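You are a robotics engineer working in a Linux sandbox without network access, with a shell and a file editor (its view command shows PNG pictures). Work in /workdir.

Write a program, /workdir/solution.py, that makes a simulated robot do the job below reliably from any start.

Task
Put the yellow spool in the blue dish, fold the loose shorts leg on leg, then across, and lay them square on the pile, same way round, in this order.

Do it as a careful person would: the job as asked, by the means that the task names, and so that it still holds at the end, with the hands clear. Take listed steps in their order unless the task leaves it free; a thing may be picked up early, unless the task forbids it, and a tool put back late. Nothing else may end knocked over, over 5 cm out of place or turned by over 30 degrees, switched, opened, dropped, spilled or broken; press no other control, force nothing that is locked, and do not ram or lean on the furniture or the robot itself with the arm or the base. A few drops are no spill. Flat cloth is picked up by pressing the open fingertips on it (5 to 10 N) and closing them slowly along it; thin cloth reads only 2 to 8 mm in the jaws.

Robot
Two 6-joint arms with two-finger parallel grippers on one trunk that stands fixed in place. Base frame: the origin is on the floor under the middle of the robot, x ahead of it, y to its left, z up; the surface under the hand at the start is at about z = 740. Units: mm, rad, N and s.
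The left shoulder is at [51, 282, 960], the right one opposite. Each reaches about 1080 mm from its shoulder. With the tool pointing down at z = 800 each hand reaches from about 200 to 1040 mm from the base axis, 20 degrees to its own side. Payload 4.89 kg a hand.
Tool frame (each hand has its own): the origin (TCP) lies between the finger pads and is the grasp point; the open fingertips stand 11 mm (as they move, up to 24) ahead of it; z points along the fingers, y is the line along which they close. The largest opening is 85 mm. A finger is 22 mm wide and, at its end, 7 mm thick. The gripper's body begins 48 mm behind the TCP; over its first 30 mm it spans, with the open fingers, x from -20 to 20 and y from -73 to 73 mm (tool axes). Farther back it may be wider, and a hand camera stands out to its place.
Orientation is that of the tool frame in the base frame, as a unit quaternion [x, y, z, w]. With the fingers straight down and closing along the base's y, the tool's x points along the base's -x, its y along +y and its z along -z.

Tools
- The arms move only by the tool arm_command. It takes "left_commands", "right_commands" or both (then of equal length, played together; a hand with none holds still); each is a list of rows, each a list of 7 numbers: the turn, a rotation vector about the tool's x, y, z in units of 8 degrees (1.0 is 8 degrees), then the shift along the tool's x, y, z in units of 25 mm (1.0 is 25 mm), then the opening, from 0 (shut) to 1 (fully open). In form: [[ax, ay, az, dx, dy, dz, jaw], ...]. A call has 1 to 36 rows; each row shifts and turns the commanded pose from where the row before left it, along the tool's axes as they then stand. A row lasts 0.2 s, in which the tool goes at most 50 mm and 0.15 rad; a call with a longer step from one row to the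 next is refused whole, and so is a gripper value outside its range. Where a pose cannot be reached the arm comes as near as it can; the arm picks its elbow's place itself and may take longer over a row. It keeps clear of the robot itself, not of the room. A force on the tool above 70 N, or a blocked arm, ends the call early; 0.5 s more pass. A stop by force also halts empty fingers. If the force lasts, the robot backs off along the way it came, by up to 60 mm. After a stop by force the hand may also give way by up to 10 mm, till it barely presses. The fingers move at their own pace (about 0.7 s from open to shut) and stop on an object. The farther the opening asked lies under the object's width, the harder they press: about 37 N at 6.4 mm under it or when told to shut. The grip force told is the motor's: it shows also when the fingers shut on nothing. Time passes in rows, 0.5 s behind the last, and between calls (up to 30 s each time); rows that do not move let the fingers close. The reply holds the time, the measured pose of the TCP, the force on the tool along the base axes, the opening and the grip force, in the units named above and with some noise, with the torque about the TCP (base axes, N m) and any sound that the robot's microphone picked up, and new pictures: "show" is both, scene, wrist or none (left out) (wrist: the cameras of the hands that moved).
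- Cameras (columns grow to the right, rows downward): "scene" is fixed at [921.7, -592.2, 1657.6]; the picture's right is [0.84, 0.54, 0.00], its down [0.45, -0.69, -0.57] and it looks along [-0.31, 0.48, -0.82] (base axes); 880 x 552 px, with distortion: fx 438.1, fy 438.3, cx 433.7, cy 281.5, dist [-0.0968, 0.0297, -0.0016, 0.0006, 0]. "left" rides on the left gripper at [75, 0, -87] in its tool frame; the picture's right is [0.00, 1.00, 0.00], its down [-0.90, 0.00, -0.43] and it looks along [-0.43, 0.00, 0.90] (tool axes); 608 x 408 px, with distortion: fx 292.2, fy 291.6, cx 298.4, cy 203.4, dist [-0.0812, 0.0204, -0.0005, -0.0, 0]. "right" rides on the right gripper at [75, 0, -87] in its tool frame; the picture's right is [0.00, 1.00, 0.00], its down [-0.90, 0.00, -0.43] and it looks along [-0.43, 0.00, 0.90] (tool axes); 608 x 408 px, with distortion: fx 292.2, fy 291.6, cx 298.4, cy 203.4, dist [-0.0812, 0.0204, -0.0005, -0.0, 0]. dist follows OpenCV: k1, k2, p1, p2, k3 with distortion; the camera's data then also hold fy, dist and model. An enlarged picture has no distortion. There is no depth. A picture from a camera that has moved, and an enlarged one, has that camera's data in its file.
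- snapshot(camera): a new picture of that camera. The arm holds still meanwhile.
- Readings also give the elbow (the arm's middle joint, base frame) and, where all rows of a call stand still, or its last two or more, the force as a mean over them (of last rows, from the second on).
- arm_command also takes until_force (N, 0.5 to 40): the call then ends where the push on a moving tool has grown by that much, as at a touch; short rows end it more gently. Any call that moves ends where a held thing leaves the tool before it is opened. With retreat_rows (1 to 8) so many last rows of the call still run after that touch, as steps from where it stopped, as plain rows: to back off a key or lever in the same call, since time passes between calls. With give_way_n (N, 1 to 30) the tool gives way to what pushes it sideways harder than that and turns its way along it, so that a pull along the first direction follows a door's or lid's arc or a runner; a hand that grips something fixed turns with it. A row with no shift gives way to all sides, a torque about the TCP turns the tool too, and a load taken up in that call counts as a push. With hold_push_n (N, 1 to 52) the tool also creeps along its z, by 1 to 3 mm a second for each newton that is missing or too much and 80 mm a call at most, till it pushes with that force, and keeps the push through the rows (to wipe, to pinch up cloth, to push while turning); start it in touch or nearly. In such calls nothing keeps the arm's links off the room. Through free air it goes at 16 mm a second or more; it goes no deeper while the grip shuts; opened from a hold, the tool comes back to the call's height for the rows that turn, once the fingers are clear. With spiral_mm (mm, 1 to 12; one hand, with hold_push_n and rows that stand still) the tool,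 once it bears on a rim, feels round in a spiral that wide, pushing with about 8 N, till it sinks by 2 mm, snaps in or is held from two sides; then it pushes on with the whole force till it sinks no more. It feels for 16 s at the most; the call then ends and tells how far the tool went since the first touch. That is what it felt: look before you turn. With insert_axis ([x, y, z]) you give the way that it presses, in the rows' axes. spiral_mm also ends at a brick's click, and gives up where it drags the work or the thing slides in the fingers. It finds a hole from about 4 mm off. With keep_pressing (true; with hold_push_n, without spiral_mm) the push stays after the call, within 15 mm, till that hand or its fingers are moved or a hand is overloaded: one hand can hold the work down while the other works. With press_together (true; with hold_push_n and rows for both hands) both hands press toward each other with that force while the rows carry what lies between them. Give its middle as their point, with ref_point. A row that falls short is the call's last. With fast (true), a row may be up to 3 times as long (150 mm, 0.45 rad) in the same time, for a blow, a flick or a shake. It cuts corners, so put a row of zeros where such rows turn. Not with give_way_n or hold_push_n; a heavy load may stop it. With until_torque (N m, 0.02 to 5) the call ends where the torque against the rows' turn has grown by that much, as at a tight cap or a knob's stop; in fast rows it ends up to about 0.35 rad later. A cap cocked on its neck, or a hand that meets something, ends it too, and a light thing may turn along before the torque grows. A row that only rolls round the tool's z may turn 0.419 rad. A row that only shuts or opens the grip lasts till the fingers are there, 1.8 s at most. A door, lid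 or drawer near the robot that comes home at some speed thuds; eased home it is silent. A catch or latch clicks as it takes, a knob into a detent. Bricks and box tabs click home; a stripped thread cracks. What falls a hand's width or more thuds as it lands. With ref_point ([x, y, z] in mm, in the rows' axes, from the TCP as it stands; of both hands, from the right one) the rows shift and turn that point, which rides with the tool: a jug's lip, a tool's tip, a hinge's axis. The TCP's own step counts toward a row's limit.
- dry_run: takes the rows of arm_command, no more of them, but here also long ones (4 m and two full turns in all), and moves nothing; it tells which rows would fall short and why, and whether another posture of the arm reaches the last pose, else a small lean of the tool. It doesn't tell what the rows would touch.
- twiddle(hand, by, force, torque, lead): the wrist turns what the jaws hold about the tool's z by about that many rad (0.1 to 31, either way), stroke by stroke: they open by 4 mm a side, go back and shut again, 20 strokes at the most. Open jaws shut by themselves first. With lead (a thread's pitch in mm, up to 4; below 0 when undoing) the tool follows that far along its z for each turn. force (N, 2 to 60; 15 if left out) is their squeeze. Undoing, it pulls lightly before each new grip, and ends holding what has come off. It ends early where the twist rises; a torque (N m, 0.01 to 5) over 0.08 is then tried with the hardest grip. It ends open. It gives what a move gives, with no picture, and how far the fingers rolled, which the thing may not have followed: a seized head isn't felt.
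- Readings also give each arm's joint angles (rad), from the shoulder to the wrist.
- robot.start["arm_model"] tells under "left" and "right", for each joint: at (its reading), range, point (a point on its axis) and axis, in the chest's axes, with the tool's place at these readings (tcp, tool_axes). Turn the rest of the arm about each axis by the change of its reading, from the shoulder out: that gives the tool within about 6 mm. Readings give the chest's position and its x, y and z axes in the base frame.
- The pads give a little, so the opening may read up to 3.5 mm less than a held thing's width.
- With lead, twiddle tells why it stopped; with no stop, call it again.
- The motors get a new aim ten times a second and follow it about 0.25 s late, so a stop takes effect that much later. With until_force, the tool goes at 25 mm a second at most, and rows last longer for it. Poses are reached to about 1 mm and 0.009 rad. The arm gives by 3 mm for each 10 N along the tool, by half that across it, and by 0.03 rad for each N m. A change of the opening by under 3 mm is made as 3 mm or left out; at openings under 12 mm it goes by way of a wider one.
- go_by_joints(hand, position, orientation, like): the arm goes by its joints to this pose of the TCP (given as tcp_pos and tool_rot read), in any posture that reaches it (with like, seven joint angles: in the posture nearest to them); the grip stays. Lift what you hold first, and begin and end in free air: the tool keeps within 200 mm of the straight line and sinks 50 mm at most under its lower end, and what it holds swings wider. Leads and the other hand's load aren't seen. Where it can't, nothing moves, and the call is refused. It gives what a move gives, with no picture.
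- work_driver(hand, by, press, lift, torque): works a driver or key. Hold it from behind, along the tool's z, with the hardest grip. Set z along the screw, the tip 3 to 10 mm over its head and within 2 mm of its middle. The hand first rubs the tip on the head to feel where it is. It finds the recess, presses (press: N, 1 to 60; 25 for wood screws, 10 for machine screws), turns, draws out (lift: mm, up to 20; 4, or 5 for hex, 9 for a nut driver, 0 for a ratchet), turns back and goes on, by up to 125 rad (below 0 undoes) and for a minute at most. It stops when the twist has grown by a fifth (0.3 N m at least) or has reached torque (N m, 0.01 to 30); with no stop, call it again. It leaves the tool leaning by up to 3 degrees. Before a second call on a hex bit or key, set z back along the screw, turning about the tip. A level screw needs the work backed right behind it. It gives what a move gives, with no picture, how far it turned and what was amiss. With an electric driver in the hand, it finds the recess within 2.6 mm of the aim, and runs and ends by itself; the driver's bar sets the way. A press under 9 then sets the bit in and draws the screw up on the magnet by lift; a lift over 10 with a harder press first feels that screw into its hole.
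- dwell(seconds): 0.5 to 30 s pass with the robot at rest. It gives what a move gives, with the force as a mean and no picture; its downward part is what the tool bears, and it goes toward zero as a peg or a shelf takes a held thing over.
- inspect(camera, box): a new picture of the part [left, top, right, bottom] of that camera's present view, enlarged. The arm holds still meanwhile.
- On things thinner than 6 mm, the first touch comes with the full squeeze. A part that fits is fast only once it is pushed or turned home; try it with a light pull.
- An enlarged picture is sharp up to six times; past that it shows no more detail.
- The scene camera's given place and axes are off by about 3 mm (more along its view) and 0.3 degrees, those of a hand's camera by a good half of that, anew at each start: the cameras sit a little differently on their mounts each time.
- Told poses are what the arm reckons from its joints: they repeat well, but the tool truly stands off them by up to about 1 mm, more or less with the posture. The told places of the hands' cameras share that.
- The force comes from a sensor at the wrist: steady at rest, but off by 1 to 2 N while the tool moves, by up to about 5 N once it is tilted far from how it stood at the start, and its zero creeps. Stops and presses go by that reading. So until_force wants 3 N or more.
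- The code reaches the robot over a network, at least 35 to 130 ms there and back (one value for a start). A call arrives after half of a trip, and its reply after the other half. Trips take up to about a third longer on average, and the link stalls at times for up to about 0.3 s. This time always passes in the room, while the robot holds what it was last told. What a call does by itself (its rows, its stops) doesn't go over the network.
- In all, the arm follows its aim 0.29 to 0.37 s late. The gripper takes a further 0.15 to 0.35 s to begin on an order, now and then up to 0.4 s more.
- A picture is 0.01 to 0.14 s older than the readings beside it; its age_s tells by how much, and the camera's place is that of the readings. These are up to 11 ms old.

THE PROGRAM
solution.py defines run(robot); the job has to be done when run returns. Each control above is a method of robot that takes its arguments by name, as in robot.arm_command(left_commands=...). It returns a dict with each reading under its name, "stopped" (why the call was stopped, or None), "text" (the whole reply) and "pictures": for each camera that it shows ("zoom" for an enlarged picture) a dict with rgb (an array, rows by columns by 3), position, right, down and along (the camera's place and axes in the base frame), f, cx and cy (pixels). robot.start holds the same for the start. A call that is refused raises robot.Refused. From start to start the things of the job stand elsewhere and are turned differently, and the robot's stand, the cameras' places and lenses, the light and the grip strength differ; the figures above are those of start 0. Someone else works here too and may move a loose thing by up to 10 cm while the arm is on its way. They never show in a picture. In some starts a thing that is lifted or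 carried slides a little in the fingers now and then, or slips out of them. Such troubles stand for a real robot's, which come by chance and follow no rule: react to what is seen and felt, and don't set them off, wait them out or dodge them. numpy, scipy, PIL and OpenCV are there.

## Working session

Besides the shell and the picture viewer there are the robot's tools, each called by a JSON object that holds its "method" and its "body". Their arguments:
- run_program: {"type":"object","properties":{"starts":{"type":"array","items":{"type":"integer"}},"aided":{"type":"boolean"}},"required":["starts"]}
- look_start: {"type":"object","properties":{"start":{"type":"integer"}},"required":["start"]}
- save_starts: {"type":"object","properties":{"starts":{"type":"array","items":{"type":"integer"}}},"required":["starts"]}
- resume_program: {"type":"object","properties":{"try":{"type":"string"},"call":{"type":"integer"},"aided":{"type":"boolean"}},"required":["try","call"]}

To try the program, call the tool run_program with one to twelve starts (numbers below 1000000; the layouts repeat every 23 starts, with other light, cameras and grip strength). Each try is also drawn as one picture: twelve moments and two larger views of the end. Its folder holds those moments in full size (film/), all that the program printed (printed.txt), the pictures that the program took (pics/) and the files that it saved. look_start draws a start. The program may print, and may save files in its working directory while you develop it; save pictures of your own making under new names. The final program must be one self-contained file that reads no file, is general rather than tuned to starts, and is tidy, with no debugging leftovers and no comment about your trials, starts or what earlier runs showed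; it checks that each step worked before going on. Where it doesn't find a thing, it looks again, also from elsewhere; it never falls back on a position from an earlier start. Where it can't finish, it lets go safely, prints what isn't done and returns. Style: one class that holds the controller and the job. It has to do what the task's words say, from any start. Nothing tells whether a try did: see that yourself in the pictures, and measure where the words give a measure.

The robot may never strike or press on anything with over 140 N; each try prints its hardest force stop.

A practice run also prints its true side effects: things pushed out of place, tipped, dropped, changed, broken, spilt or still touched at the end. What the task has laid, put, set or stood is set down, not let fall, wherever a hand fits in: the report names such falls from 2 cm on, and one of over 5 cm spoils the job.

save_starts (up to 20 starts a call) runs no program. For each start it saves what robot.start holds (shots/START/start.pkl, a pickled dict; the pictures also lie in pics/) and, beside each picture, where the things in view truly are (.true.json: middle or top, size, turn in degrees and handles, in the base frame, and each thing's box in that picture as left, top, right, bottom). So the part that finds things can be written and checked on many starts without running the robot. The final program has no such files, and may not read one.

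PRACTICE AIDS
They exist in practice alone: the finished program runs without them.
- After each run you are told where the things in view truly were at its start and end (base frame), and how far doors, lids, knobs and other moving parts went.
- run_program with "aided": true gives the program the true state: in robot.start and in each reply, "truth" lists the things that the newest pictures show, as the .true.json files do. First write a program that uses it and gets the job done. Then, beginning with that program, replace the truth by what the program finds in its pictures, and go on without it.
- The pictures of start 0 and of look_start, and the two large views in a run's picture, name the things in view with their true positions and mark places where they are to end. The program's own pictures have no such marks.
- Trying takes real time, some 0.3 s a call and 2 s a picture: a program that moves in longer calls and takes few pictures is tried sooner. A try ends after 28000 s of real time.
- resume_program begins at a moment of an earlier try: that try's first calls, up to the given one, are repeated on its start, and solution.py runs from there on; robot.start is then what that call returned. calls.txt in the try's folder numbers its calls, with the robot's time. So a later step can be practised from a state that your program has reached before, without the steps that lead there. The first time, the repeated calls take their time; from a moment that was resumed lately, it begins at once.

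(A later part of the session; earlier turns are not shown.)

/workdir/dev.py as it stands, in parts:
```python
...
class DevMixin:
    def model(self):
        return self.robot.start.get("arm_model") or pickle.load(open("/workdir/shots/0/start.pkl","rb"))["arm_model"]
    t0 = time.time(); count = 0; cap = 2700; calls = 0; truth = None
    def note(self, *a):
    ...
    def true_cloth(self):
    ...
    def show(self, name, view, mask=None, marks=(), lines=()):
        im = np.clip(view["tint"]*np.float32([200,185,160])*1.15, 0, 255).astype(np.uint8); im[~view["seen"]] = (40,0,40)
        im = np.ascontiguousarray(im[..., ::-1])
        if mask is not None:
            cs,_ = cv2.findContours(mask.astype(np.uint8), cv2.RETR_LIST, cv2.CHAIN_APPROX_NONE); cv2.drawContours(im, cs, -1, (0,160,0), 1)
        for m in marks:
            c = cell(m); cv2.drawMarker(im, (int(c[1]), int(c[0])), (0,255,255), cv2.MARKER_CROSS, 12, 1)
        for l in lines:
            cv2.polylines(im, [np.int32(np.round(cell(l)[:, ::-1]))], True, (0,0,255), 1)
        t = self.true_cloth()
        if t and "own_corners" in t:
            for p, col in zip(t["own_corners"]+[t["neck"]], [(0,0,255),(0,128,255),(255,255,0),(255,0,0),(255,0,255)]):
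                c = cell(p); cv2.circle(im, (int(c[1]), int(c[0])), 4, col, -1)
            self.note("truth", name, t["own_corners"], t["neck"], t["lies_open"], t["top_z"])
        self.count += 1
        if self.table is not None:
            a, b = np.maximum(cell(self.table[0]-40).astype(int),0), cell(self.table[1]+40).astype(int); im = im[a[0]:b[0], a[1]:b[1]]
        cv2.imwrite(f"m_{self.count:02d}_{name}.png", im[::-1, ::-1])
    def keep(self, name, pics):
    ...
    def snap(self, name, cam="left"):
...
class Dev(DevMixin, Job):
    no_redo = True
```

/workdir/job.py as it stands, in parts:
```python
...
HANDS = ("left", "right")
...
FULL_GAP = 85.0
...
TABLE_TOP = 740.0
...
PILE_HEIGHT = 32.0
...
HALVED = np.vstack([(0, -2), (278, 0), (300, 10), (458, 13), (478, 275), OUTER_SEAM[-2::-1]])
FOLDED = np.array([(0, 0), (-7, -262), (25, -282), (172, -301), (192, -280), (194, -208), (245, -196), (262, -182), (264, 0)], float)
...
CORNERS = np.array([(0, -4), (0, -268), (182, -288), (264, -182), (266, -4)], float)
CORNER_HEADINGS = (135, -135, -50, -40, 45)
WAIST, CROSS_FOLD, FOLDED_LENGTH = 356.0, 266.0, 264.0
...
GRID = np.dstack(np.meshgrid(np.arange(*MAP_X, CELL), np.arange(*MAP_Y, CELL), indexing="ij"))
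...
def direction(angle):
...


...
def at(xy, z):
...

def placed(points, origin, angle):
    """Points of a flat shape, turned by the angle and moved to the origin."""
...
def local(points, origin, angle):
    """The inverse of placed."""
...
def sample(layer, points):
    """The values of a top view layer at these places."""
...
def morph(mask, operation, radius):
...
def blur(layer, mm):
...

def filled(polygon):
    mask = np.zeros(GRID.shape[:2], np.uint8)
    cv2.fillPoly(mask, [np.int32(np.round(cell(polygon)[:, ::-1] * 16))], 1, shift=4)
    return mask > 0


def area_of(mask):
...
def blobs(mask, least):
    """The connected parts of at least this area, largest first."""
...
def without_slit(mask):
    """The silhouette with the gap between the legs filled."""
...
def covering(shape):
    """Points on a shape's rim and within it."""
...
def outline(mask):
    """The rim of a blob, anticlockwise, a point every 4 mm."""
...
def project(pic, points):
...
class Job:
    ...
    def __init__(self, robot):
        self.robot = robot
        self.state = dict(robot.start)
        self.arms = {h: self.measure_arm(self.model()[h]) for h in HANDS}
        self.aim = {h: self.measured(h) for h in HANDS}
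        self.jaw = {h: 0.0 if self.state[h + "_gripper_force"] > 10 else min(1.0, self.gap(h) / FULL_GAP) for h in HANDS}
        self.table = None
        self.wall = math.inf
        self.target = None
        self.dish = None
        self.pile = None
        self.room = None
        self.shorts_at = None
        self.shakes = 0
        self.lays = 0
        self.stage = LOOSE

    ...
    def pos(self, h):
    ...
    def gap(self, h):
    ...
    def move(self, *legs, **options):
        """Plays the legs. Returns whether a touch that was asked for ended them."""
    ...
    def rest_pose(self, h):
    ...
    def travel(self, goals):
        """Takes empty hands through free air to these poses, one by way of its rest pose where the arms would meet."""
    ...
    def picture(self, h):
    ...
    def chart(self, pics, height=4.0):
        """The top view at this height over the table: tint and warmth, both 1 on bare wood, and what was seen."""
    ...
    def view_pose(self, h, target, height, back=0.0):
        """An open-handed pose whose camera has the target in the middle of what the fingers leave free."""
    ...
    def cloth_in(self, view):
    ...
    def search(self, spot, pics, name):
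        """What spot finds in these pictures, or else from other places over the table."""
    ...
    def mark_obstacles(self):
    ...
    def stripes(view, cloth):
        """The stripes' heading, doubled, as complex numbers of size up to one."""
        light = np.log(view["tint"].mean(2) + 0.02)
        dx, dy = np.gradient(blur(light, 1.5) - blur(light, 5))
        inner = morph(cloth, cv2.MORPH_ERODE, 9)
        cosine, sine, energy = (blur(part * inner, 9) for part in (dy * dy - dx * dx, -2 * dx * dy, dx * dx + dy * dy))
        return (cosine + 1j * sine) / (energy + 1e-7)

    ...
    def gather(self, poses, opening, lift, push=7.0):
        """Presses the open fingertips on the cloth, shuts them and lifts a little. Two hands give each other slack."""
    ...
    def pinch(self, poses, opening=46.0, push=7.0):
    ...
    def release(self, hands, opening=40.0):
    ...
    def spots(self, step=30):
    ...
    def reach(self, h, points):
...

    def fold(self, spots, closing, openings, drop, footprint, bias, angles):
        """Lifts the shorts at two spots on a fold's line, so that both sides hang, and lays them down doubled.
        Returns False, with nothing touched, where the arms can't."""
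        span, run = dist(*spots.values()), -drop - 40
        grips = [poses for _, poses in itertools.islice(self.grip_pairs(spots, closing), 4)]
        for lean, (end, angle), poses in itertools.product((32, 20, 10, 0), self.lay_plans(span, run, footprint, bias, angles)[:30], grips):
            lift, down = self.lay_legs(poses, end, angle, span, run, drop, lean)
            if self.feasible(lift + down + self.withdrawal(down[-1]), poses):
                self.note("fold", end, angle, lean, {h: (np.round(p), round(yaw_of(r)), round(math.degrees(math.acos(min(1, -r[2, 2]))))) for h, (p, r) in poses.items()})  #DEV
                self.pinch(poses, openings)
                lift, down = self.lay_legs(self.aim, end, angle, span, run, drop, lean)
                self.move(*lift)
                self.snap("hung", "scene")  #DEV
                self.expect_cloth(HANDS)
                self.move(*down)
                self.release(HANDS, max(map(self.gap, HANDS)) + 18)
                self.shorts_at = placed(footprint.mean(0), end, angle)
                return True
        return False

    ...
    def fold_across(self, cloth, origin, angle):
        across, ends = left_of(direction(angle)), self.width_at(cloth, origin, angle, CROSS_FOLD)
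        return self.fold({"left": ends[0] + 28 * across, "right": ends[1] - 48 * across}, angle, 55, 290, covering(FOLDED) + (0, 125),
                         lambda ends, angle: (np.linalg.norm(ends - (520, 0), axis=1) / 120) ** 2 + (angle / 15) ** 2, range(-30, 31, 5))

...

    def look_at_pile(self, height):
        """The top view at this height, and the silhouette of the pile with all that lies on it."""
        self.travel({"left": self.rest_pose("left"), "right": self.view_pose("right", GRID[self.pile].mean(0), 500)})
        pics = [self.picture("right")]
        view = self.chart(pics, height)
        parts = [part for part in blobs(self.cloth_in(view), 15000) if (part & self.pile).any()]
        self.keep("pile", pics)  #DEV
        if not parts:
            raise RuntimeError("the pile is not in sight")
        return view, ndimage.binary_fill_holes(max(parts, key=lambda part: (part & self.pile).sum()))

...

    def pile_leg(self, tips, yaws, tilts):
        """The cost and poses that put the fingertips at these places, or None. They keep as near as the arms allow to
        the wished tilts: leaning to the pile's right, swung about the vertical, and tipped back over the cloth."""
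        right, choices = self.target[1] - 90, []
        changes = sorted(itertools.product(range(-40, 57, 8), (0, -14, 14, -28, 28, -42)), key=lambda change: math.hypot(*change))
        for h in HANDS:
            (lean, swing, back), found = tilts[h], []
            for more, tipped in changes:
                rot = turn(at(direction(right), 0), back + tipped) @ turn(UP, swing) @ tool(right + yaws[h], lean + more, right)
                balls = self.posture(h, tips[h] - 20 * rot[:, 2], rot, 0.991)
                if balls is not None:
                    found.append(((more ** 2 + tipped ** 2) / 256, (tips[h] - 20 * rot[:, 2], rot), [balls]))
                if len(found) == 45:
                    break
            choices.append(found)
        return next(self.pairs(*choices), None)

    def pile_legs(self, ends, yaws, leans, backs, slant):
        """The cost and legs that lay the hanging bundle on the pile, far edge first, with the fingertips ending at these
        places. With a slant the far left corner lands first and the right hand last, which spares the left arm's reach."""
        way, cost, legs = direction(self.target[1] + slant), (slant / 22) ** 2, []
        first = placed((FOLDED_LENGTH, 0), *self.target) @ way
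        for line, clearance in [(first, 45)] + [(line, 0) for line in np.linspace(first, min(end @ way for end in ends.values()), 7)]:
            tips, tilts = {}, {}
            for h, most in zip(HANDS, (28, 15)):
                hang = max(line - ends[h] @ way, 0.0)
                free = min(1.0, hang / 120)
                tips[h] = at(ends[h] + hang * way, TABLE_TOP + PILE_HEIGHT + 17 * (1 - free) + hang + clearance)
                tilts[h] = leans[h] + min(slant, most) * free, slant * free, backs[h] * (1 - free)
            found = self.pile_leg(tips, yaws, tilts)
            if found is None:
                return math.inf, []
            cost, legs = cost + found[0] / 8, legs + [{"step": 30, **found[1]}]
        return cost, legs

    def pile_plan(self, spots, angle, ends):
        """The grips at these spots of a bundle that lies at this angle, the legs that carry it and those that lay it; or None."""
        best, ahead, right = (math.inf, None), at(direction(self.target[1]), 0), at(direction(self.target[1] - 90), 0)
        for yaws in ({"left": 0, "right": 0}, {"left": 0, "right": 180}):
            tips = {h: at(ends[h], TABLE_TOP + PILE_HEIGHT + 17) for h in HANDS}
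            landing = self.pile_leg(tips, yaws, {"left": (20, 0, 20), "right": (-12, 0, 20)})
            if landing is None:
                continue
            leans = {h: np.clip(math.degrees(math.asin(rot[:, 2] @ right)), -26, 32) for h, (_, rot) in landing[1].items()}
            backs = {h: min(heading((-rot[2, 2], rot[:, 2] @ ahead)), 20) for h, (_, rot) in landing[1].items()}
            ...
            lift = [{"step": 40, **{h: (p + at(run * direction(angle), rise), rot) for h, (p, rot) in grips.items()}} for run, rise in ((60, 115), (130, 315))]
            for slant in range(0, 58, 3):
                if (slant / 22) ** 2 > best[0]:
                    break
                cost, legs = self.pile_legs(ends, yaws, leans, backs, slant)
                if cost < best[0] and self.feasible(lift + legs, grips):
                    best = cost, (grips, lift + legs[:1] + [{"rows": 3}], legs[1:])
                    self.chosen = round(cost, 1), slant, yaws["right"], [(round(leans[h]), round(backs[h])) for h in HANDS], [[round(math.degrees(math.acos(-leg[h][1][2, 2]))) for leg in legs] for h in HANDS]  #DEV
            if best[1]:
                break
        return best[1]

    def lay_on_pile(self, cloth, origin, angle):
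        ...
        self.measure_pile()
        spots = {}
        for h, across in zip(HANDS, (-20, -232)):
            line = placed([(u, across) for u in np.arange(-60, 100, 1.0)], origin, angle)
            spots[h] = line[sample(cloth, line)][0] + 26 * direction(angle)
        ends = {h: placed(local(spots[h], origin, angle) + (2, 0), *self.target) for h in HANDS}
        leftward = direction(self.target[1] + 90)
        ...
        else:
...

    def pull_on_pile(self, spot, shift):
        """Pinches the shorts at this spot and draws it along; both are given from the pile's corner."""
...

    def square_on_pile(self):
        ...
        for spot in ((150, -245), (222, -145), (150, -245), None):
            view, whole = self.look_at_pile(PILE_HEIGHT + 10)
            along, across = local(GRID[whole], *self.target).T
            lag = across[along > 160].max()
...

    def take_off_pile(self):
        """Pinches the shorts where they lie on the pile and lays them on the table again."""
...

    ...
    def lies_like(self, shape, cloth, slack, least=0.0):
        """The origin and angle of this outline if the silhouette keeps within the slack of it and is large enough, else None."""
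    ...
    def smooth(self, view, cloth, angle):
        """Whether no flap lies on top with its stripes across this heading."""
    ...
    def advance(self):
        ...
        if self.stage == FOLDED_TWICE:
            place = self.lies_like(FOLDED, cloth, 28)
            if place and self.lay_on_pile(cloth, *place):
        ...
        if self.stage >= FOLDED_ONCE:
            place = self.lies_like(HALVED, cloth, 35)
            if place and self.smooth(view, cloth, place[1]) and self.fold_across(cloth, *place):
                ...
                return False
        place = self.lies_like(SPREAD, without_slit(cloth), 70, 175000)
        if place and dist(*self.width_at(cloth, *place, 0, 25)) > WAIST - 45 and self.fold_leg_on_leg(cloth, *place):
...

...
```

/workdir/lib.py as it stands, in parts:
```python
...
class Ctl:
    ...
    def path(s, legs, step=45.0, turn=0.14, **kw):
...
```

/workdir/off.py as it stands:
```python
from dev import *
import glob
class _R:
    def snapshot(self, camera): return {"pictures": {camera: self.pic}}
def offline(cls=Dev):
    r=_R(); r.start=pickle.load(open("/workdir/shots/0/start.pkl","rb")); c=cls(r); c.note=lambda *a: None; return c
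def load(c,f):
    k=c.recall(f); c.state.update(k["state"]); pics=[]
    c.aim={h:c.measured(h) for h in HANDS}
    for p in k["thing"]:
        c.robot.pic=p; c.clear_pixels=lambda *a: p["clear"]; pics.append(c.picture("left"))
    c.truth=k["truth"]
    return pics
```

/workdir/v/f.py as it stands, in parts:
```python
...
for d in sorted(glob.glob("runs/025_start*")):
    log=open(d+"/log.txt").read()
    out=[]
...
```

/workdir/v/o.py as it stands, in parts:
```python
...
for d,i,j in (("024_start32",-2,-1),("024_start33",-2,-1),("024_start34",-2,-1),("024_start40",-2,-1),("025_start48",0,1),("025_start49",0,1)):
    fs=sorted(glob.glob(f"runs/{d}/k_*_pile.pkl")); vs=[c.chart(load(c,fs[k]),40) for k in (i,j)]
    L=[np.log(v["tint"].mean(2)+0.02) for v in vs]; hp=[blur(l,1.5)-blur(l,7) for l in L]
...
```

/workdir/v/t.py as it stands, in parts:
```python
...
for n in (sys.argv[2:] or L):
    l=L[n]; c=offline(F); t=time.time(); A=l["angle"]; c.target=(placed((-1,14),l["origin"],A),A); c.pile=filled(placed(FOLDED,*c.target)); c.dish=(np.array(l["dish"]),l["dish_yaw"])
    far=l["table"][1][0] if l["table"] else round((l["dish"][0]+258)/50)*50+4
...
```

```bash
cd /workdir && python3 - <<'E'
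s=open("job.py").read()
def rep(a,b):
    global s
    assert s.count(a)==1,(a[:60],s.count(a))
    s=s.replace(a,b)
def between(a,b,new):
    global s
    i=s.index(a); j=s.index(b,i); s=s[:i]+new+s[j:]
rep("without_slit(cloth), 70, 175000)","without_slit(cloth), 80, 185000)")
rep("self.lies_like(FOLDED, cloth, 28)","self.lies_like(FOLDED, cloth, 36)")
rep("self.lies_like(HALVED, cloth, 35)","self.lies_like(HALVED, cloth, 30)")
rep("self.pinch(poses, openings)","self.pinch(poses, openings, push)")
rep("def fold(self, spots, closing, openings, drop, footprint, bias, angles):","def fold(self, spots, closing, openings, drop, footprint, bias, angles, push=7.0):")
rep('''"right": ends[1] - 48 * across}, angle, 55, 290, covering(FOLDED) + (0, 125),
                         lambda ends, angle: (np.linalg.norm(ends - (520, 0), axis=1) / 120) ** 2 + (angle / 15) ** 2, range(-30, 31, 5))''',
'''"right": ends[1] - 36 * across}, angle, (70, FULL_GAP), 290, covering(FOLDED) + (0, 125),
                         lambda ends, angle: (np.linalg.norm(ends - (520, 0), axis=1) / 120) ** 2 + (angle / 15) ** 2, range(-30, 31, 5), self.cross_push)''')
rep("        self.pile = None\n","        self.pile = None\n        self.bare_pile = None\n")
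between("    def look_at_pile(self, height):","    def pile_leg(self",'''    def look_at_pile(self):
        """The picture of the pile."""
        self.travel({"left": self.rest_pose("left"), "right": self.view_pose("right", GRID[self.pile].mean(0), 500)})
        pics = [self.picture("right")]
        self.keep("pile", pics)  #DEV
        return pics

    def pile_in(self, view):
        """The silhouette of the pile with all that lies on it."""
        parts = [part for part in blobs(self.cloth_in(view), 15000) if (part & self.pile).any()]
        if not parts:
            raise RuntimeError("the pile is not in sight")
        return ndimage.binary_fill_holes(max(parts, key=lambda part: (part & self.pile).sum()))

    def measure_pile(self):
        pics = self.look_at_pile()
        pile = self.pile_in(self.chart(pics, PILE_HEIGHT))
        found = self.lies_like(FOLDED, pile, 25)
        if found:
            self.pile, self.target, self.bare_pile = pile, found, self.chart(pics, PILE_HEIGHT + 12)
            self.mark_obstacles()
        elif self.target is None:
            raise RuntimeError("the pile's edges are not clear")

    def shorts_on_pile(self):
        """The top view and the shorts' silhouette, told from the pile by what has changed since that lay bare."""
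        view = self.chart(self.look_at_pile(), PILE_HEIGHT + 12)
        change = blur(np.abs(blur(lightness(view) - lightness(self.bare_pile), 1)), 4)
        changed = morph((change > 0.11) & self.pile_in(view), cv2.MORPH_OPEN, 4)
        parts = blobs(ndimage.binary_fill_holes(morph(changed, cv2.MORPH_CLOSE, 14)), 20000)
        if not parts:
            raise RuntimeError("the shorts are not on the pile")
        return view, morph(parts[0], cv2.MORPH_OPEN, 10)

''')
rep('''        light = np.log(view["tint"].mean(2) + 0.02)
''','''        light = lightness(view)
''')
rep('''def filled(''','''def lightness(view):
    return np.log(view["tint"].mean(2) + 0.02)


def filled(''')
between("    def pile_legs(self","    def pile_plan(",'''    def pile_legs(self, ends, yaws, leans, backs, slant, drift):
        """The cost and legs that lay the hanging bundle on the pile, far edge first, with the fingertips ending at these
        places. With a slant the far left corner lands first and the right hand last, and with a drift it lands that much
        to the left; both spare the left arm's reach."""
        way, cost, legs = direction(self.target[1] + slant), (slant / 22) ** 2 + drift / 10, []
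        first = placed((FOLDED_LENGTH, 0), *self.target) @ way
        for line, clearance in [(first, 45)] + [(line, 0) for line in np.linspace(first, min(end @ way for end in ends.values()), 7)]:
            tips, tilts = {}, {}
            aside = drift * max(line - ends["left"] @ way, 0) / (first - ends["left"] @ way) * direction(self.target[1] + 90)
            for h, most in zip(HANDS, (28, 15)):
                hang = max(line - ends[h] @ way, 0.0)
                free = min(1.0, hang / 120)
                tips[h] = at(ends[h] + hang * way + aside, TABLE_TOP + PILE_HEIGHT + 17 * (1 - free) + hang + clearance)
                tilts[h] = leans[h] + min(slant, most) * free, slant * free, backs[h] * (1 - free)
            found = self.pile_leg(tips, yaws, tilts)
            if found is None:
                return math.inf, []
            cost, legs = cost + found[0] / 8, legs + [{"step": 30, **found[1]}]
        return cost, legs

''')
rep('''            for slant in range(0, 58, 3):
                if (slant / 22) ** 2 > best[0]:
                    break
                cost, legs = self.pile_legs(ends, yaws, leans, backs, slant)''','''            for slant, drift in [(slant, 0) for slant in range(0, self.most_slant, 3)] + [(self.most_slant, drift) for drift in range(0, 125, 8)]:
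                if (slant / 22) ** 2 + drift / 10 > best[0]:
                    break
                cost, legs = self.pile_legs(ends, yaws, leans, backs, slant, drift)''')
rep("self.chosen = round(cost, 1), slant, yaws","self.chosen = round(cost, 1), slant, drift, yaws")
rep("zip(HANDS, (-20, -232))","zip(HANDS, (-20, -240))")
rep("ends = {h: placed(local(spots[h], origin, angle) + (2, 0), *self.target) for h in HANDS}","ends = {h: placed((32, local(spots[h], origin, angle)[1] - 4), *self.target) for h in HANDS}")
between("    def pull_on_pile(","    def take_off_pile(",'''    def corner_errors(self, cloth):
        """Where the shorts' corners lie, from the pile's corner, and how far each has to go."""
        rim, found = local(outline(cloth), *self.target), []
        shift = local(GRID[cloth].mean(0), *self.target) - local(GRID[self.pile].mean(0), *self.target)
        for corner, angle in zip(CORNERS, CORNER_HEADINGS):
            apart = np.linalg.norm(rim - corner - shift, axis=1)
            tip = rim[np.argmax(rim @ direction(angle) - 0.25 * apart - np.maximum(apart - 45, 0))]
            found.append((tip, corner - tip))
        return found

    def pull_on_pile(self, tip, angle, shift):
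        """Pinches a corner of the shorts that points along this heading, and draws it on; all from the pile's corner."""
        spot = placed(tip - 25 * direction(angle), *self.target)
        grips = self.grips("right", spot, self.target[1] + angle + 90, 1.0, PILE_HEIGHT + 8)
        if grips:
            self.gather({"right": grips[0][1]}, 68, 12)
            self.snap("pull", "right")  #DEV
            with contextlib.suppress(RuntimeError):
                self.move({"step": 10, "right": (self.pos("right") + at(placed(shift, (0, 0), self.target[1]), 0),)}, {"rows": 2})
            self.release(["right"], self.gap("right") + 22)

    def square_on_pile(self):
        """Draws out the corners of the shorts that fall short of the pile's. Returns whether they then lie neatly on it."""
        for pulls_left in range(7, -1, -1):
            view, cloth = self.shorts_on_pile()
            errors = self.corner_errors(cloth)
            wants = [error @ direction(angle) for (_, error), angle in zip(errors, CORNER_HEADINGS)]
            worst = int(np.argmax(wants))
            tip, error = errors[worst]
            self.pile_note(view, cloth, errors)  #DEV
            if not pulls_left or not 14 < wants[worst] < 110:
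                break
            self.pull_on_pile(tip, CORNER_HEADINGS[worst], error * min(1.0, 55 / np.linalg.norm(error)))
        own, pile = (local(GRID[mask], *self.target) for mask in (cloth, self.pile))
        edges = np.abs([own.min(0) - pile.min(0), own.max(0) - pile.max(0)]).max()
        return edges < 20 and wants[worst] < 30 and self.smooth(view, cloth, self.target[1])

''')
rep('''        view, whole = self.look_at_pile(PILE_HEIGHT + 10)
        striped =''','''        view = self.chart(self.look_at_pile(), PILE_HEIGHT + 12)
        whole = self.pile_in(view)
        striped =''')
open("job.py","w").write(s)
d=open("dev.py").read()
d=d.replace("MEM = (",'''    def pile_note(self, view, cloth, errors):
        own, pile = (local(GRID[mask], *self.target) for mask in (cloth, self.pile)); t = self.true_cloth()
        self.note("on pile", " ".join(f"{n}({e[0]:.0f},{e[1]:.0f})" for n, (_, e) in zip("ABHWC", errors)), "near/right", np.round(own.min(0) - pile.min(0)), "far/left", np.round(own.max(0) - pile.max(0)), "area", area_of(cloth),
                  "| true", np.round(local(np.array(t["own_corners"] + [t["neck"]])[:, :2], *self.target)).astype(int).tolist() if t else None, t and t["top_z"])
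        self.show("end", view, cloth, [placed(p, *self.target) for p, _ in errors], lines=[placed(FOLDED, *self.target)])
MEM = (''').replace("    no_redo = True","    no_redo = True; cross_push = 7.0; most_slant = 36")
open("dev.py","w").write(d)
E
cat > v/p.py <<'E'
import sys,re; sys.path.insert(0,"/workdir")
from off import *
c=offline(); ims=[]; c.show=lambda *a,**k: None; px=int(sys.argv[1])
for d in sys.argv[2:]:
    fs=sorted(glob.glob(d+"/k_*_pile.pkl"))
    for i,f in enumerate(fs):
        pics=load(c,f); c.look_at_pile=lambda: pics; c.note=lambda *a: None
        log=open(d+"/log.txt").read(); n=int(f.split("k_")[1].split("_")[0])
        if re.search(rf"kept {n} pile\n[^\n]*\] fit",log): c.bare_pile=c.chart(pics,44); continue
        try: view,cloth=c.shorts_on_pile()
        except RuntimeError as e: print(f,e); continue
        er=c.corner_errors(cloth); c.note=lambda *a: print(f[5:-9],*a[1:]); c.pile_note(view,cloth,er)
        k=px/440; P=placed(np.dstack(np.meshgrid(np.linspace(350,-90,px),np.linspace(100,-340,px),indexing="ij")),*c.target)
        u,v,_=project(pics[0],np.dstack([P,np.full(P.shape[:2],784)])); im=cv2.remap(pics[0]["rgb"],u.astype(np.float32),v.astype(np.float32),cv2.INTER_CUBIC).astype(np.float32)
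        im=np.ascontiguousarray((np.clip(im/np.percentile(im,85),0,1)**.6*255).astype(np.uint8)[...,::-1]); q=lambda p: np.int32(np.round(((100,350)-np.array(p)[...,::-1])*k))
        cv2.polylines(im,[q(FOLDED)],True,(0,0,255),1); cv2.polylines(im,[q(local(outline(cloth),*c.target))],True,(0,200,0),1)
        for p,e in er: cv2.circle(im,tuple(q(p).tolist()),3,(0,255,255),-1)
        t=c.true_cloth()
        if t:
            for p,col in zip(t["own_corners"]+[t["neck"]],[(0,0,255),(0,128,255),(255,255,0),(255,0,0),(255,0,255)]): cv2.circle(im,tuple(q(local(p[:2],*c.target)).tolist()),3,col,-1)
        cv2.putText(im,f[5:-9],(3,14),0,0.45,(255,0,0),1); ims.append(im)
n=1920//px; ims+=[np.zeros_like(ims[0])]*(-len(ims)%min(n,len(ims)))
cv2.imwrite("v/s.jpg",np.vstack([np.hstack(ims[i:i+n]) for i in range(0,len(ims),n)]))
E
python3 v/p.py 440 runs/024_start* runs/025_start4[89]
```

```text
024_start32/k_31 A(2,4) B(6,-6) H(4,3) W(4,-1) C(11,-2) near/right [-1.  6.] far/left [1. 0.] area 70316.0 | true [[177, -284], [190, -232], [272, -179], [238, -178], [257, -2]] 809.0
024_start33/k_40 A(17,-2) B(16,-9) H(6,1) W(10,-5) C(16,-1) near/right [-23.   6.] far/left [-6. 13.] area 75944.0 | true [[168, -249], [160, -259], [231, -164], [239, -154], [235, 7]] 812.0
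024_start34/k_22 A(-8,6) B(1,-8) H(-3,-32) W(24,-18) C(29,-53) near/right [ 2. 16.] far/left [-4. 97.] area 74816.0 | true [[188, -245], [173, 43], [190, 87], [225, -166], [233, -1]] 825.0
024_start37/k_28 A(-3,3) B(4,-2) H(7,2) W(8,-2) C(14,4) near/right [-5.  4.] far/left [-4. -3.] area 68996.0 | true [[175, -262], [173, -278], [261, -178], [244, -180], [247, -3]] 811.0
024_start40/k_22 A(6,-2) B(5,-8) H(4,-36) W(16,-23) C(48,-31) near/right [-6. 23.] far/left [-10.  31.] area 66924.0 | true [[160, -221], [185, -216], [241, -130], [232, -149], [219, 28]] 819.0
025_start48/k_26 A(17,2) B(0,-3) H(19,-50) W(12,-18) C(42,-25) near/right [-17.  23.] far/left [-6. 26.] area 68460.0 | true [[147, -211], [183, -199], [248, -130], [235, -147], [225, 25]] 817.0
025_start48/k_28 A(16,2) B(6,-6) H(19,-44) W(13,-16) C(43,-27) near/right [-17.  20.] far/left [-7. 26.] area 69348.0 | true [[149, -211], [180, -208], [249, -130], [234, -146], [225, 25]] 816.0
025_start49/k_26 A(1,-5) B(6,-9) H(-1,-3) W(0,-3) C(3,3) near/right [-2.  5.] far/left [8. 5.] area 72960.0 | true [[170, -260], [196, -276], [277, -178], [252, -180], [265, -3]] 806.0
```

View /workdir/v/s.jpg

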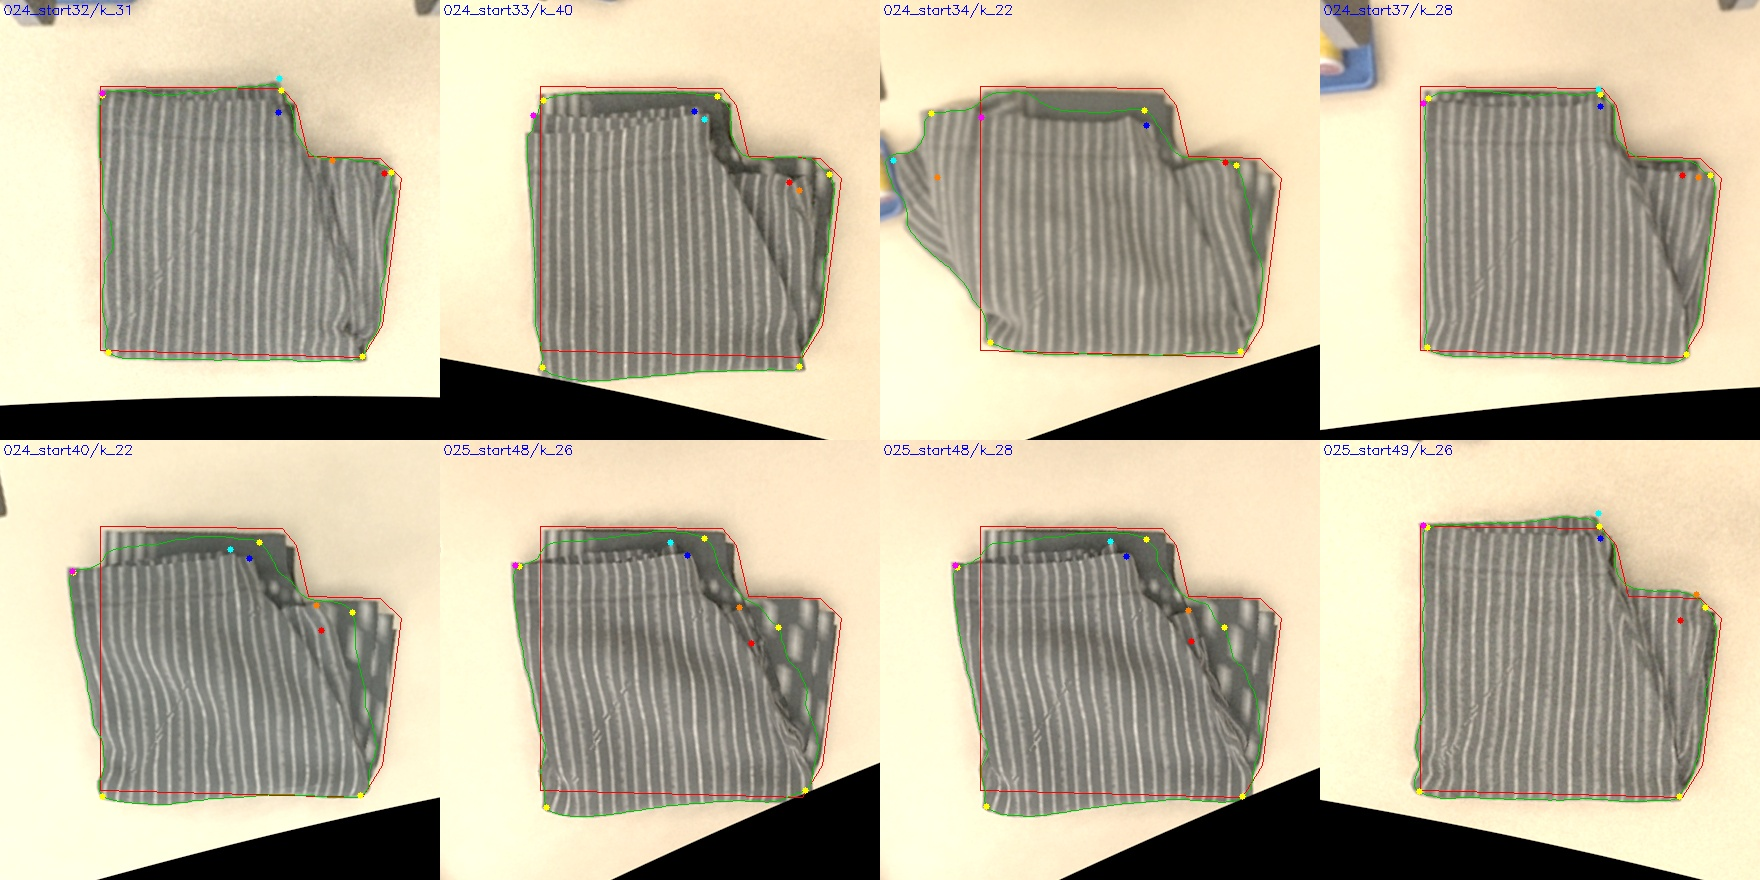

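```bash
cd /workdir && python3 - <<'E'
s=open("job.py").read()
def rep(a,b):
    global s
    assert s.count(a)==1,(a[:60],s.count(a))
    s=s.replace(a,b)
rep('''        change = blur(np.abs(blur(lightness(view) - lightness(self.bare_pile), 1)), 4)
        changed = morph((change > 0.11) & self.pile_in(view), cv2.MORPH_OPEN, 4)
        parts = blobs(ndimage.binary_fill_holes(morph(changed, cv2.MORPH_CLOSE, 14)), 20000)
''','''        whole, ratio = self.pile_in(view), lightness(view) - lightness(self.bare_pile)
        inner = morph(whole & self.pile_in(self.bare_pile), cv2.MORPH_ERODE, 6)
        fine = np.abs(blur(ratio, 1) - blur(ratio * inner, 4) / (blur(inner, 4) + 1e-4))
        change = blur(fine * inner, 4) / (blur(inner, 4) + 1e-4)
        changed = whole & ((change > 0.55 * np.median(change[inner])) | (ratio < -0.7))
        self.dbg = change / np.median(change[inner])  #DEV
        parts = blobs(ndimage.binary_fill_holes(morph(changed, cv2.MORPH_CLOSE, 10)), 20000)
''')
rep("GRID[self.pile].mean(0), 500)","GRID[self.pile].mean(0), 560)")
open("job.py","w").write(s)
p=open("v/p.py").read()
p=p.replace('ims.append(im)\nn=','ims.append(im)\n        if os.environ.get("D"): ims.append(np.dstack([np.clip(sample(c.dbg,P)*150,0,255).astype(np.uint8)]*3))\nn=')
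open("v/p.py","w").write(p)
E
D=1 python3 v/p.py 440 runs/024_start* runs/025_start4[89]
```

```text
024_start32/k_31 A(0,1) B(6,-6) H(3,3) W(5,-0) C(11,2) near/right [-1.  6.] far/left [1. 0.] area 69964.0 | true [[177, -284], [190, -232], [272, -179], [238, -178], [257, -2]] 809.0
024_start33/k_40 A(19,2) B(14,-8) H(4,-0) W(25,-12) C(16,-1) near/right [-22.   9.] far/left [-7. 12.] area 72296.0 | true [[168, -249], [160, -259], [231, -164], [239, -154], [235, 7]] 812.0
024_start34/k_22 A(-10,7) B(1,-10) H(-5,-34) W(32,-14) C(30,-49) near/right [ 2. 17.] far/left [-6. 75.] area 71392.0 | true [[188, -245], [173, 43], [190, 87], [225, -166], [233, -1]] 825.0
024_start37/k_28 A(-3,3) B(4,-2) H(7,1) W(9,-1) C(14,4) near/right [-5.  4.] far/left [-4. -3.] area 68748.0 | true [[175, -262], [173, -278], [261, -178], [244, -180], [247, -3]] 811.0
024_start40/k_22 A(3,-2) B(5,-8) H(-4,-61) W(30,-29) C(48,-30) near/right [-5. 28.] far/left [-23.  30.] area 61172.0 | true [[160, -221], [185, -216], [241, -130], [232, -149], [219, 28]] 819.0
025_start48/k_26 A(17,3) B(0,-3) H(24,-70) W(23,-31) C(41,-22) near/right [-16.  27.] far/left [-16.  25.] area 61548.0 | true [[147, -211], [183, -199], [248, -130], [235, -147], [225, 25]] 817.0
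025_start48/k_28 A(16,4) B(6,-5) H(15,-70) W(21,-33) C(43,-25) near/right [-16.  26.] far/left [-16.  25.] area 61944.0 | true [[149, -211], [180, -208], [249, -130], [234, -146], [225, 25]] 816.0
025_start49/k_26 A(1,-1) B(4,-8) H(1,-2) W(0,-4) C(4,1) near/right [-2.  7.] far/left [7. 4.] area 72752.0 | true [[170, -260], [196, -276], [277, -178], [252, -180], [265, -3]] 806.0
```

View /workdir/v/s.jpg

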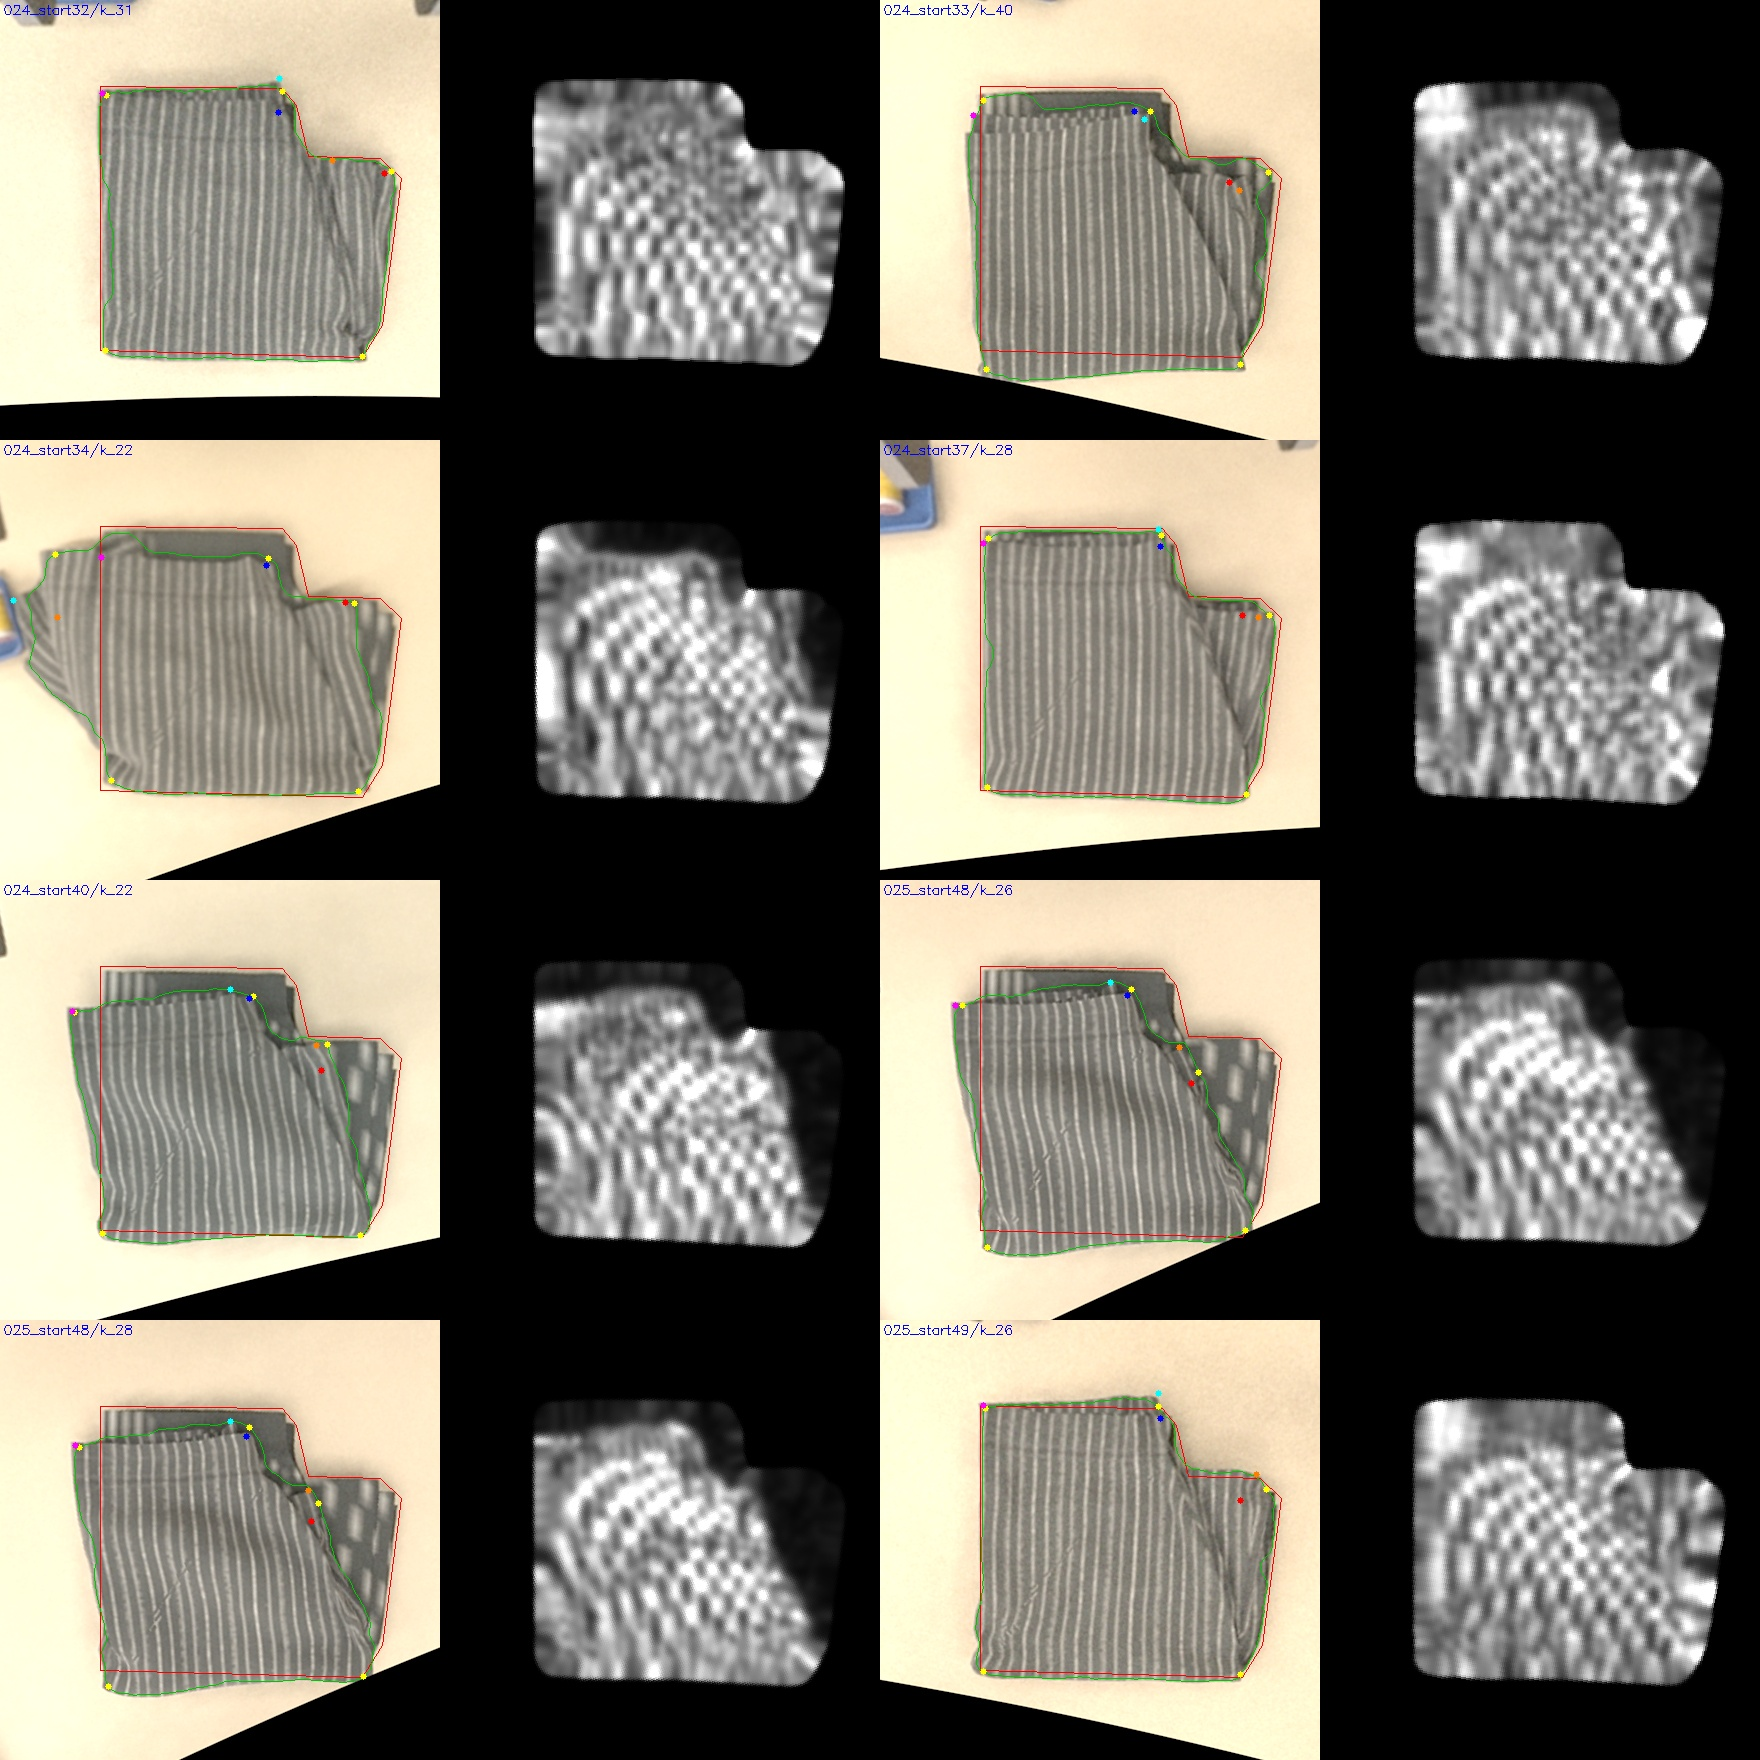

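```bash
cd /workdir && python3 - <<'E'
s=open("job.py").read()
def rep(a,b):
    global s
    assert s.count(a)==1,(a[:60],s.count(a))
    s=s.replace(a,b)
rep('''        self.travel({"left": self.rest_pose("left"), "right": self.view_pose("right", GRID[self.pile].mean(0), 560)})
''','''        self.travel({"left": self.rest_pose("left"), "right": self.pile_view})
''')
rep('''        pics = self.look_at_pile()
        pile = self.pile_in''','''        self.pile_view = self.view_pose("right", GRID[self.pile].mean(0), 560)
        pics = self.look_at_pile()
        pile = self.pile_in''')
rep("        self.bare_pile = None\n","        self.pile_view = None\n        self.bare_pile = None\n")
rep("(change > 0.55 * np.median(change[inner])) | (ratio < -0.7))","(change > 0.55 * np.median(change[inner])) | (np.abs(blur(ratio, 3) + 0.27) > 0.43))")
rep("spot = placed(tip - 25 * direction(angle)","spot = placed(tip - 29 * direction(angle)")
rep('''        view = self.chart(self.look_at_pile(), PILE_HEIGHT + 12)
        whole = self.pile_in(view)
        striped =''','''        self.pile_view = self.view_pose("right", GRID[self.pile].mean(0), 560)
        view = self.chart(self.look_at_pile(), PILE_HEIGHT + 12)
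        whole = self.pile_in(view)
        striped =''')
open("job.py","w").write(s)
t=open("v/t.py").read()
t=t.replace("c=offline(F);","c=offline(F); c.most_slant=int(os.environ.get('S',36));")
open("v/t.py","w").write(t)
E
python3 v/p.py 440 runs/024_start* runs/025_start4[89]; (S=30 python3 v/t.py pile 2 22 17 11 10 7 > v/t30.txt &  S=39 python3 v/t.py pile 2 22 17 11 >v/t39.txt; S=45 python3 v/t.py pile 2 22 17 >v/t45.txt; wait); cut -c1-230 v/t30.txt v/t39.txt v/t45.txt
```

```text
024_start32/k_31 A(-0,1) B(6,-6) H(2,2) W(5,-1) C(11,1) near/right [-1.  6.] far/left [1. 0.] area 70024.0 | true [[177, -284], [190, -232], [272, -179], [238, -178], [257, -2]] 809.0
024_start33/k_40 A(14,5) B(13,-9) H(5,1) W(23,4) C(17,-3) near/right [-20.   7.] far/left [-6. 11.] area 72936.0 | true [[168, -249], [160, -259], [231, -164], [239, -154], [235, 7]] 812.0
024_start34/k_22 A(-10,6) B(1,-10) H(-5,-34) W(32,-14) C(30,-49) near/right [ 2. 17.] far/left [-6. 76.] area 71032.0 | true [[188, -245], [173, 43], [190, 87], [225, -166], [233, -1]] 825.0
024_start37/k_28 A(-2,4) B(4,-2) H(8,3) W(8,-2) C(15,3) near/right [-5.  4.] far/left [-4. -3.] area 69012.0 | true [[175, -262], [173, -278], [261, -178], [244, -180], [247, -3]] 811.0
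024_start40/k_22 A(-3,0) B(5,-8) H(-4,-61) W(30,-29) C(50,-29) near/right [-1. 28.] far/left [-23.  29.] area 60528.0 | true [[160, -221], [185, -216], [241, -130], [232, -149], [219, 28]] 819.0
025_start48/k_26 A(15,4) B(0,-3) H(31,-65) W(23,-31) C(42,-22) near/right [-13.  27.] far/left [-16.  25.] area 60992.0 | true [[147, -211], [183, -199], [248, -130], [235, -147], [225, 25]] 817.0
025_start48/k_28 A(16,7) B(6,-6) H(18,-68) W(21,-33) C(41,-21) near/right [-13.  26.] far/left [-16.  25.] area 61376.0 | true [[149, -211], [180, -208], [249, -130], [234, -146], [225, 25]] 816.0
025_start49/k_26 A(-0,-2) B(5,-8) H(0,-2) W(3,-2) C(5,0) near/right [-2.  7.] far/left [6. 4.] area 72384.0 | true [[170, -260], [196, -276], [277, -178], [252, -180], [265, -3]] 806.0
2 [[248.0, -950.0], [1006.0, 600.0]]
   ERR AssertionError() 33
  t 0.7
22 [[348.0, -950.0], [1106.0, 600.0]]
     pile plan 30 (4.7, 30, 16, 0, [(32, 20), (-12, 20)], [[69, 68, 60, 56, 54, 56, 56, 56], [11, 3, 3, 3, 3, 3, 12, 23]]) (array([ 583.4, -514.5]), -2.0) {'left': array([ 614.5, -539.6]), 'right': array([ 606.8, -759.5])}
  t 0.5
17 [[444.0, -950.0], [1202.0, 646.0]]
   ERR AssertionError() 33
  t 3.4
11 [[246.0, -950.0], [1004.0, 648.0]]
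     pile plan 0 (13.1, 30, 104, 0, [(28, 20), (-12, 20)], [[65, 73, 56, 54, 44, 34, 34, 34], [3, 3, 3, 3, 3, 3, 11, 23]]) (array([ 539.9, -455.7]), -21.0) {'left': array([ 561.2, -489.6]), 'right': array([ 482.3, -695. ])}
  t 0.5
10 [[246.0, -950.0], [1004.0, 446.0]]
     pile plan 25 (1.2, 15, 0, 0, [(32, -8), (-12, 20)], [[55, 55, 47, 47, 50, 52, 56, 56], [3, 3, 3, 3, 3, 4, 13, 23]]) (array([ 323. , -626.5]), 9.0) {'left': array([ 358.4, -645.2]), 'right': array([ 392.8, -862.5])}
  t 0.8
7 [[394.0, -950.0], [1152.0, 404.0]]
     pile plan 20 (2.2, 27, 0, 0, [(32, 20), (-12, 20)], [[67, 67, 59, 57, 55, 52, 56, 56], [3, 3, 3, 3, 3, 3, 12, 23]]) (array([ 455.7, -569.7]), -1.0) {'left': array([ 487.2, -594.3]), 'right': array([ 483.4, -814.2])}
  t 2.5
2 [[248.0, -950.0], [1006.0, 600.0]]
     pile plan 35 (17.7, 39, 120, 0, [(28, 20), (-12, 20)], [[68, 68, 65, 56, 56, 54, 54, 54], [11, 3, 3, 3, 3, 3, 11, 23]]) (array([ 579.5, -510.4]), -23.0) {'left': array([ 599.6, -545. ]), 'right': array([ 513.6, -747.5])}
  t 0.6
22 [[348.0, -950.0], [1106.0, 600.0]]
     pile plan 30 (3.5, 36, 0, 0, [(32, 20), (-12, 20)], [[60, 60, 60, 54, 50, 56, 56, 56], [11, 3, 3, 3, 3, 3, 11, 23]]) (array([ 583.4, -514.5]), -2.0) {'left': array([ 614.5, -539.6]), 'right': array([ 606.8, -759.5])}
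  t 0.5
17 [[444.0, -950.0], [1202.0, 646.0]]
     pile plan 0 (14.0, 39, 88, 0, [(28, 20), (-12, 20)], [[68, 68, 56, 51, 48, 43, 43, 43], [30, 37, 16, 3, 3, 3, 10, 23]]) (array([ 696.5, -386.6]), -14.0) {'left': array([ 721.7, -417.6]), 'right': array([ 668.5, -631. ])}
  t 0.6
11 [[246.0, -950.0], [1004.0, 648.0]]
     pile plan 0 (3.6, 39, 0, 0, [(28, 20), (-12, 20)], [[76, 65, 56, 51, 40, 34, 34, 34], [3, 3, 3, 3, 3, 3, 10, 23]]) (array([ 539.9, -455.7]), -21.0) {'left': array([ 561.2, -489.6]), 'right': array([ 482.3, -695. ])}
  t 0.4
2 [[248.0, -950.0], [1006.0, 600.0]]
     pile plan 35 (11.8, 45, 48, 0, [(28, 20), (-12, 20)], [[70, 70, 64, 63, 54, 54, 54, 54], [3, 3, 3, 3, 3, 3, 11, 23]]) (array([ 579.5, -510.4]), -23.0) {'left': array([ 599.6, -545. ]), 'right': array([ 513.6, -747.5])}
  t 0.7
22 [[348.0, -950.0], [1106.0, 600.0]]
     pile plan 30 (3.5, 36, 0, 0, [(32, 20), (-12, 20)], [[60, 60, 60, 54, 50, 56, 56, 56], [11, 3, 3, 3, 3, 3, 11, 23]]) (array([ 583.4, -514.5]), -2.0) {'left': array([ 614.5, -539.6]), 'right': array([ 606.8, -759.5])}
  t 0.5
17 [[444.0, -950.0], [1202.0, 646.0]]
     pile plan 0 (7.4, 45, 16, 0, [(28, 20), (-12, 20)], [[70, 70, 56, 56, 45, 43, 43, 43], [30, 23, 11, 3, 3, 3, 10, 23]]) (array([ 696.5, -386.6]), -14.0) {'left': array([ 721.7, -417.6]), 'right': array([ 668.5, -631. ])}
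  t 0.5
```

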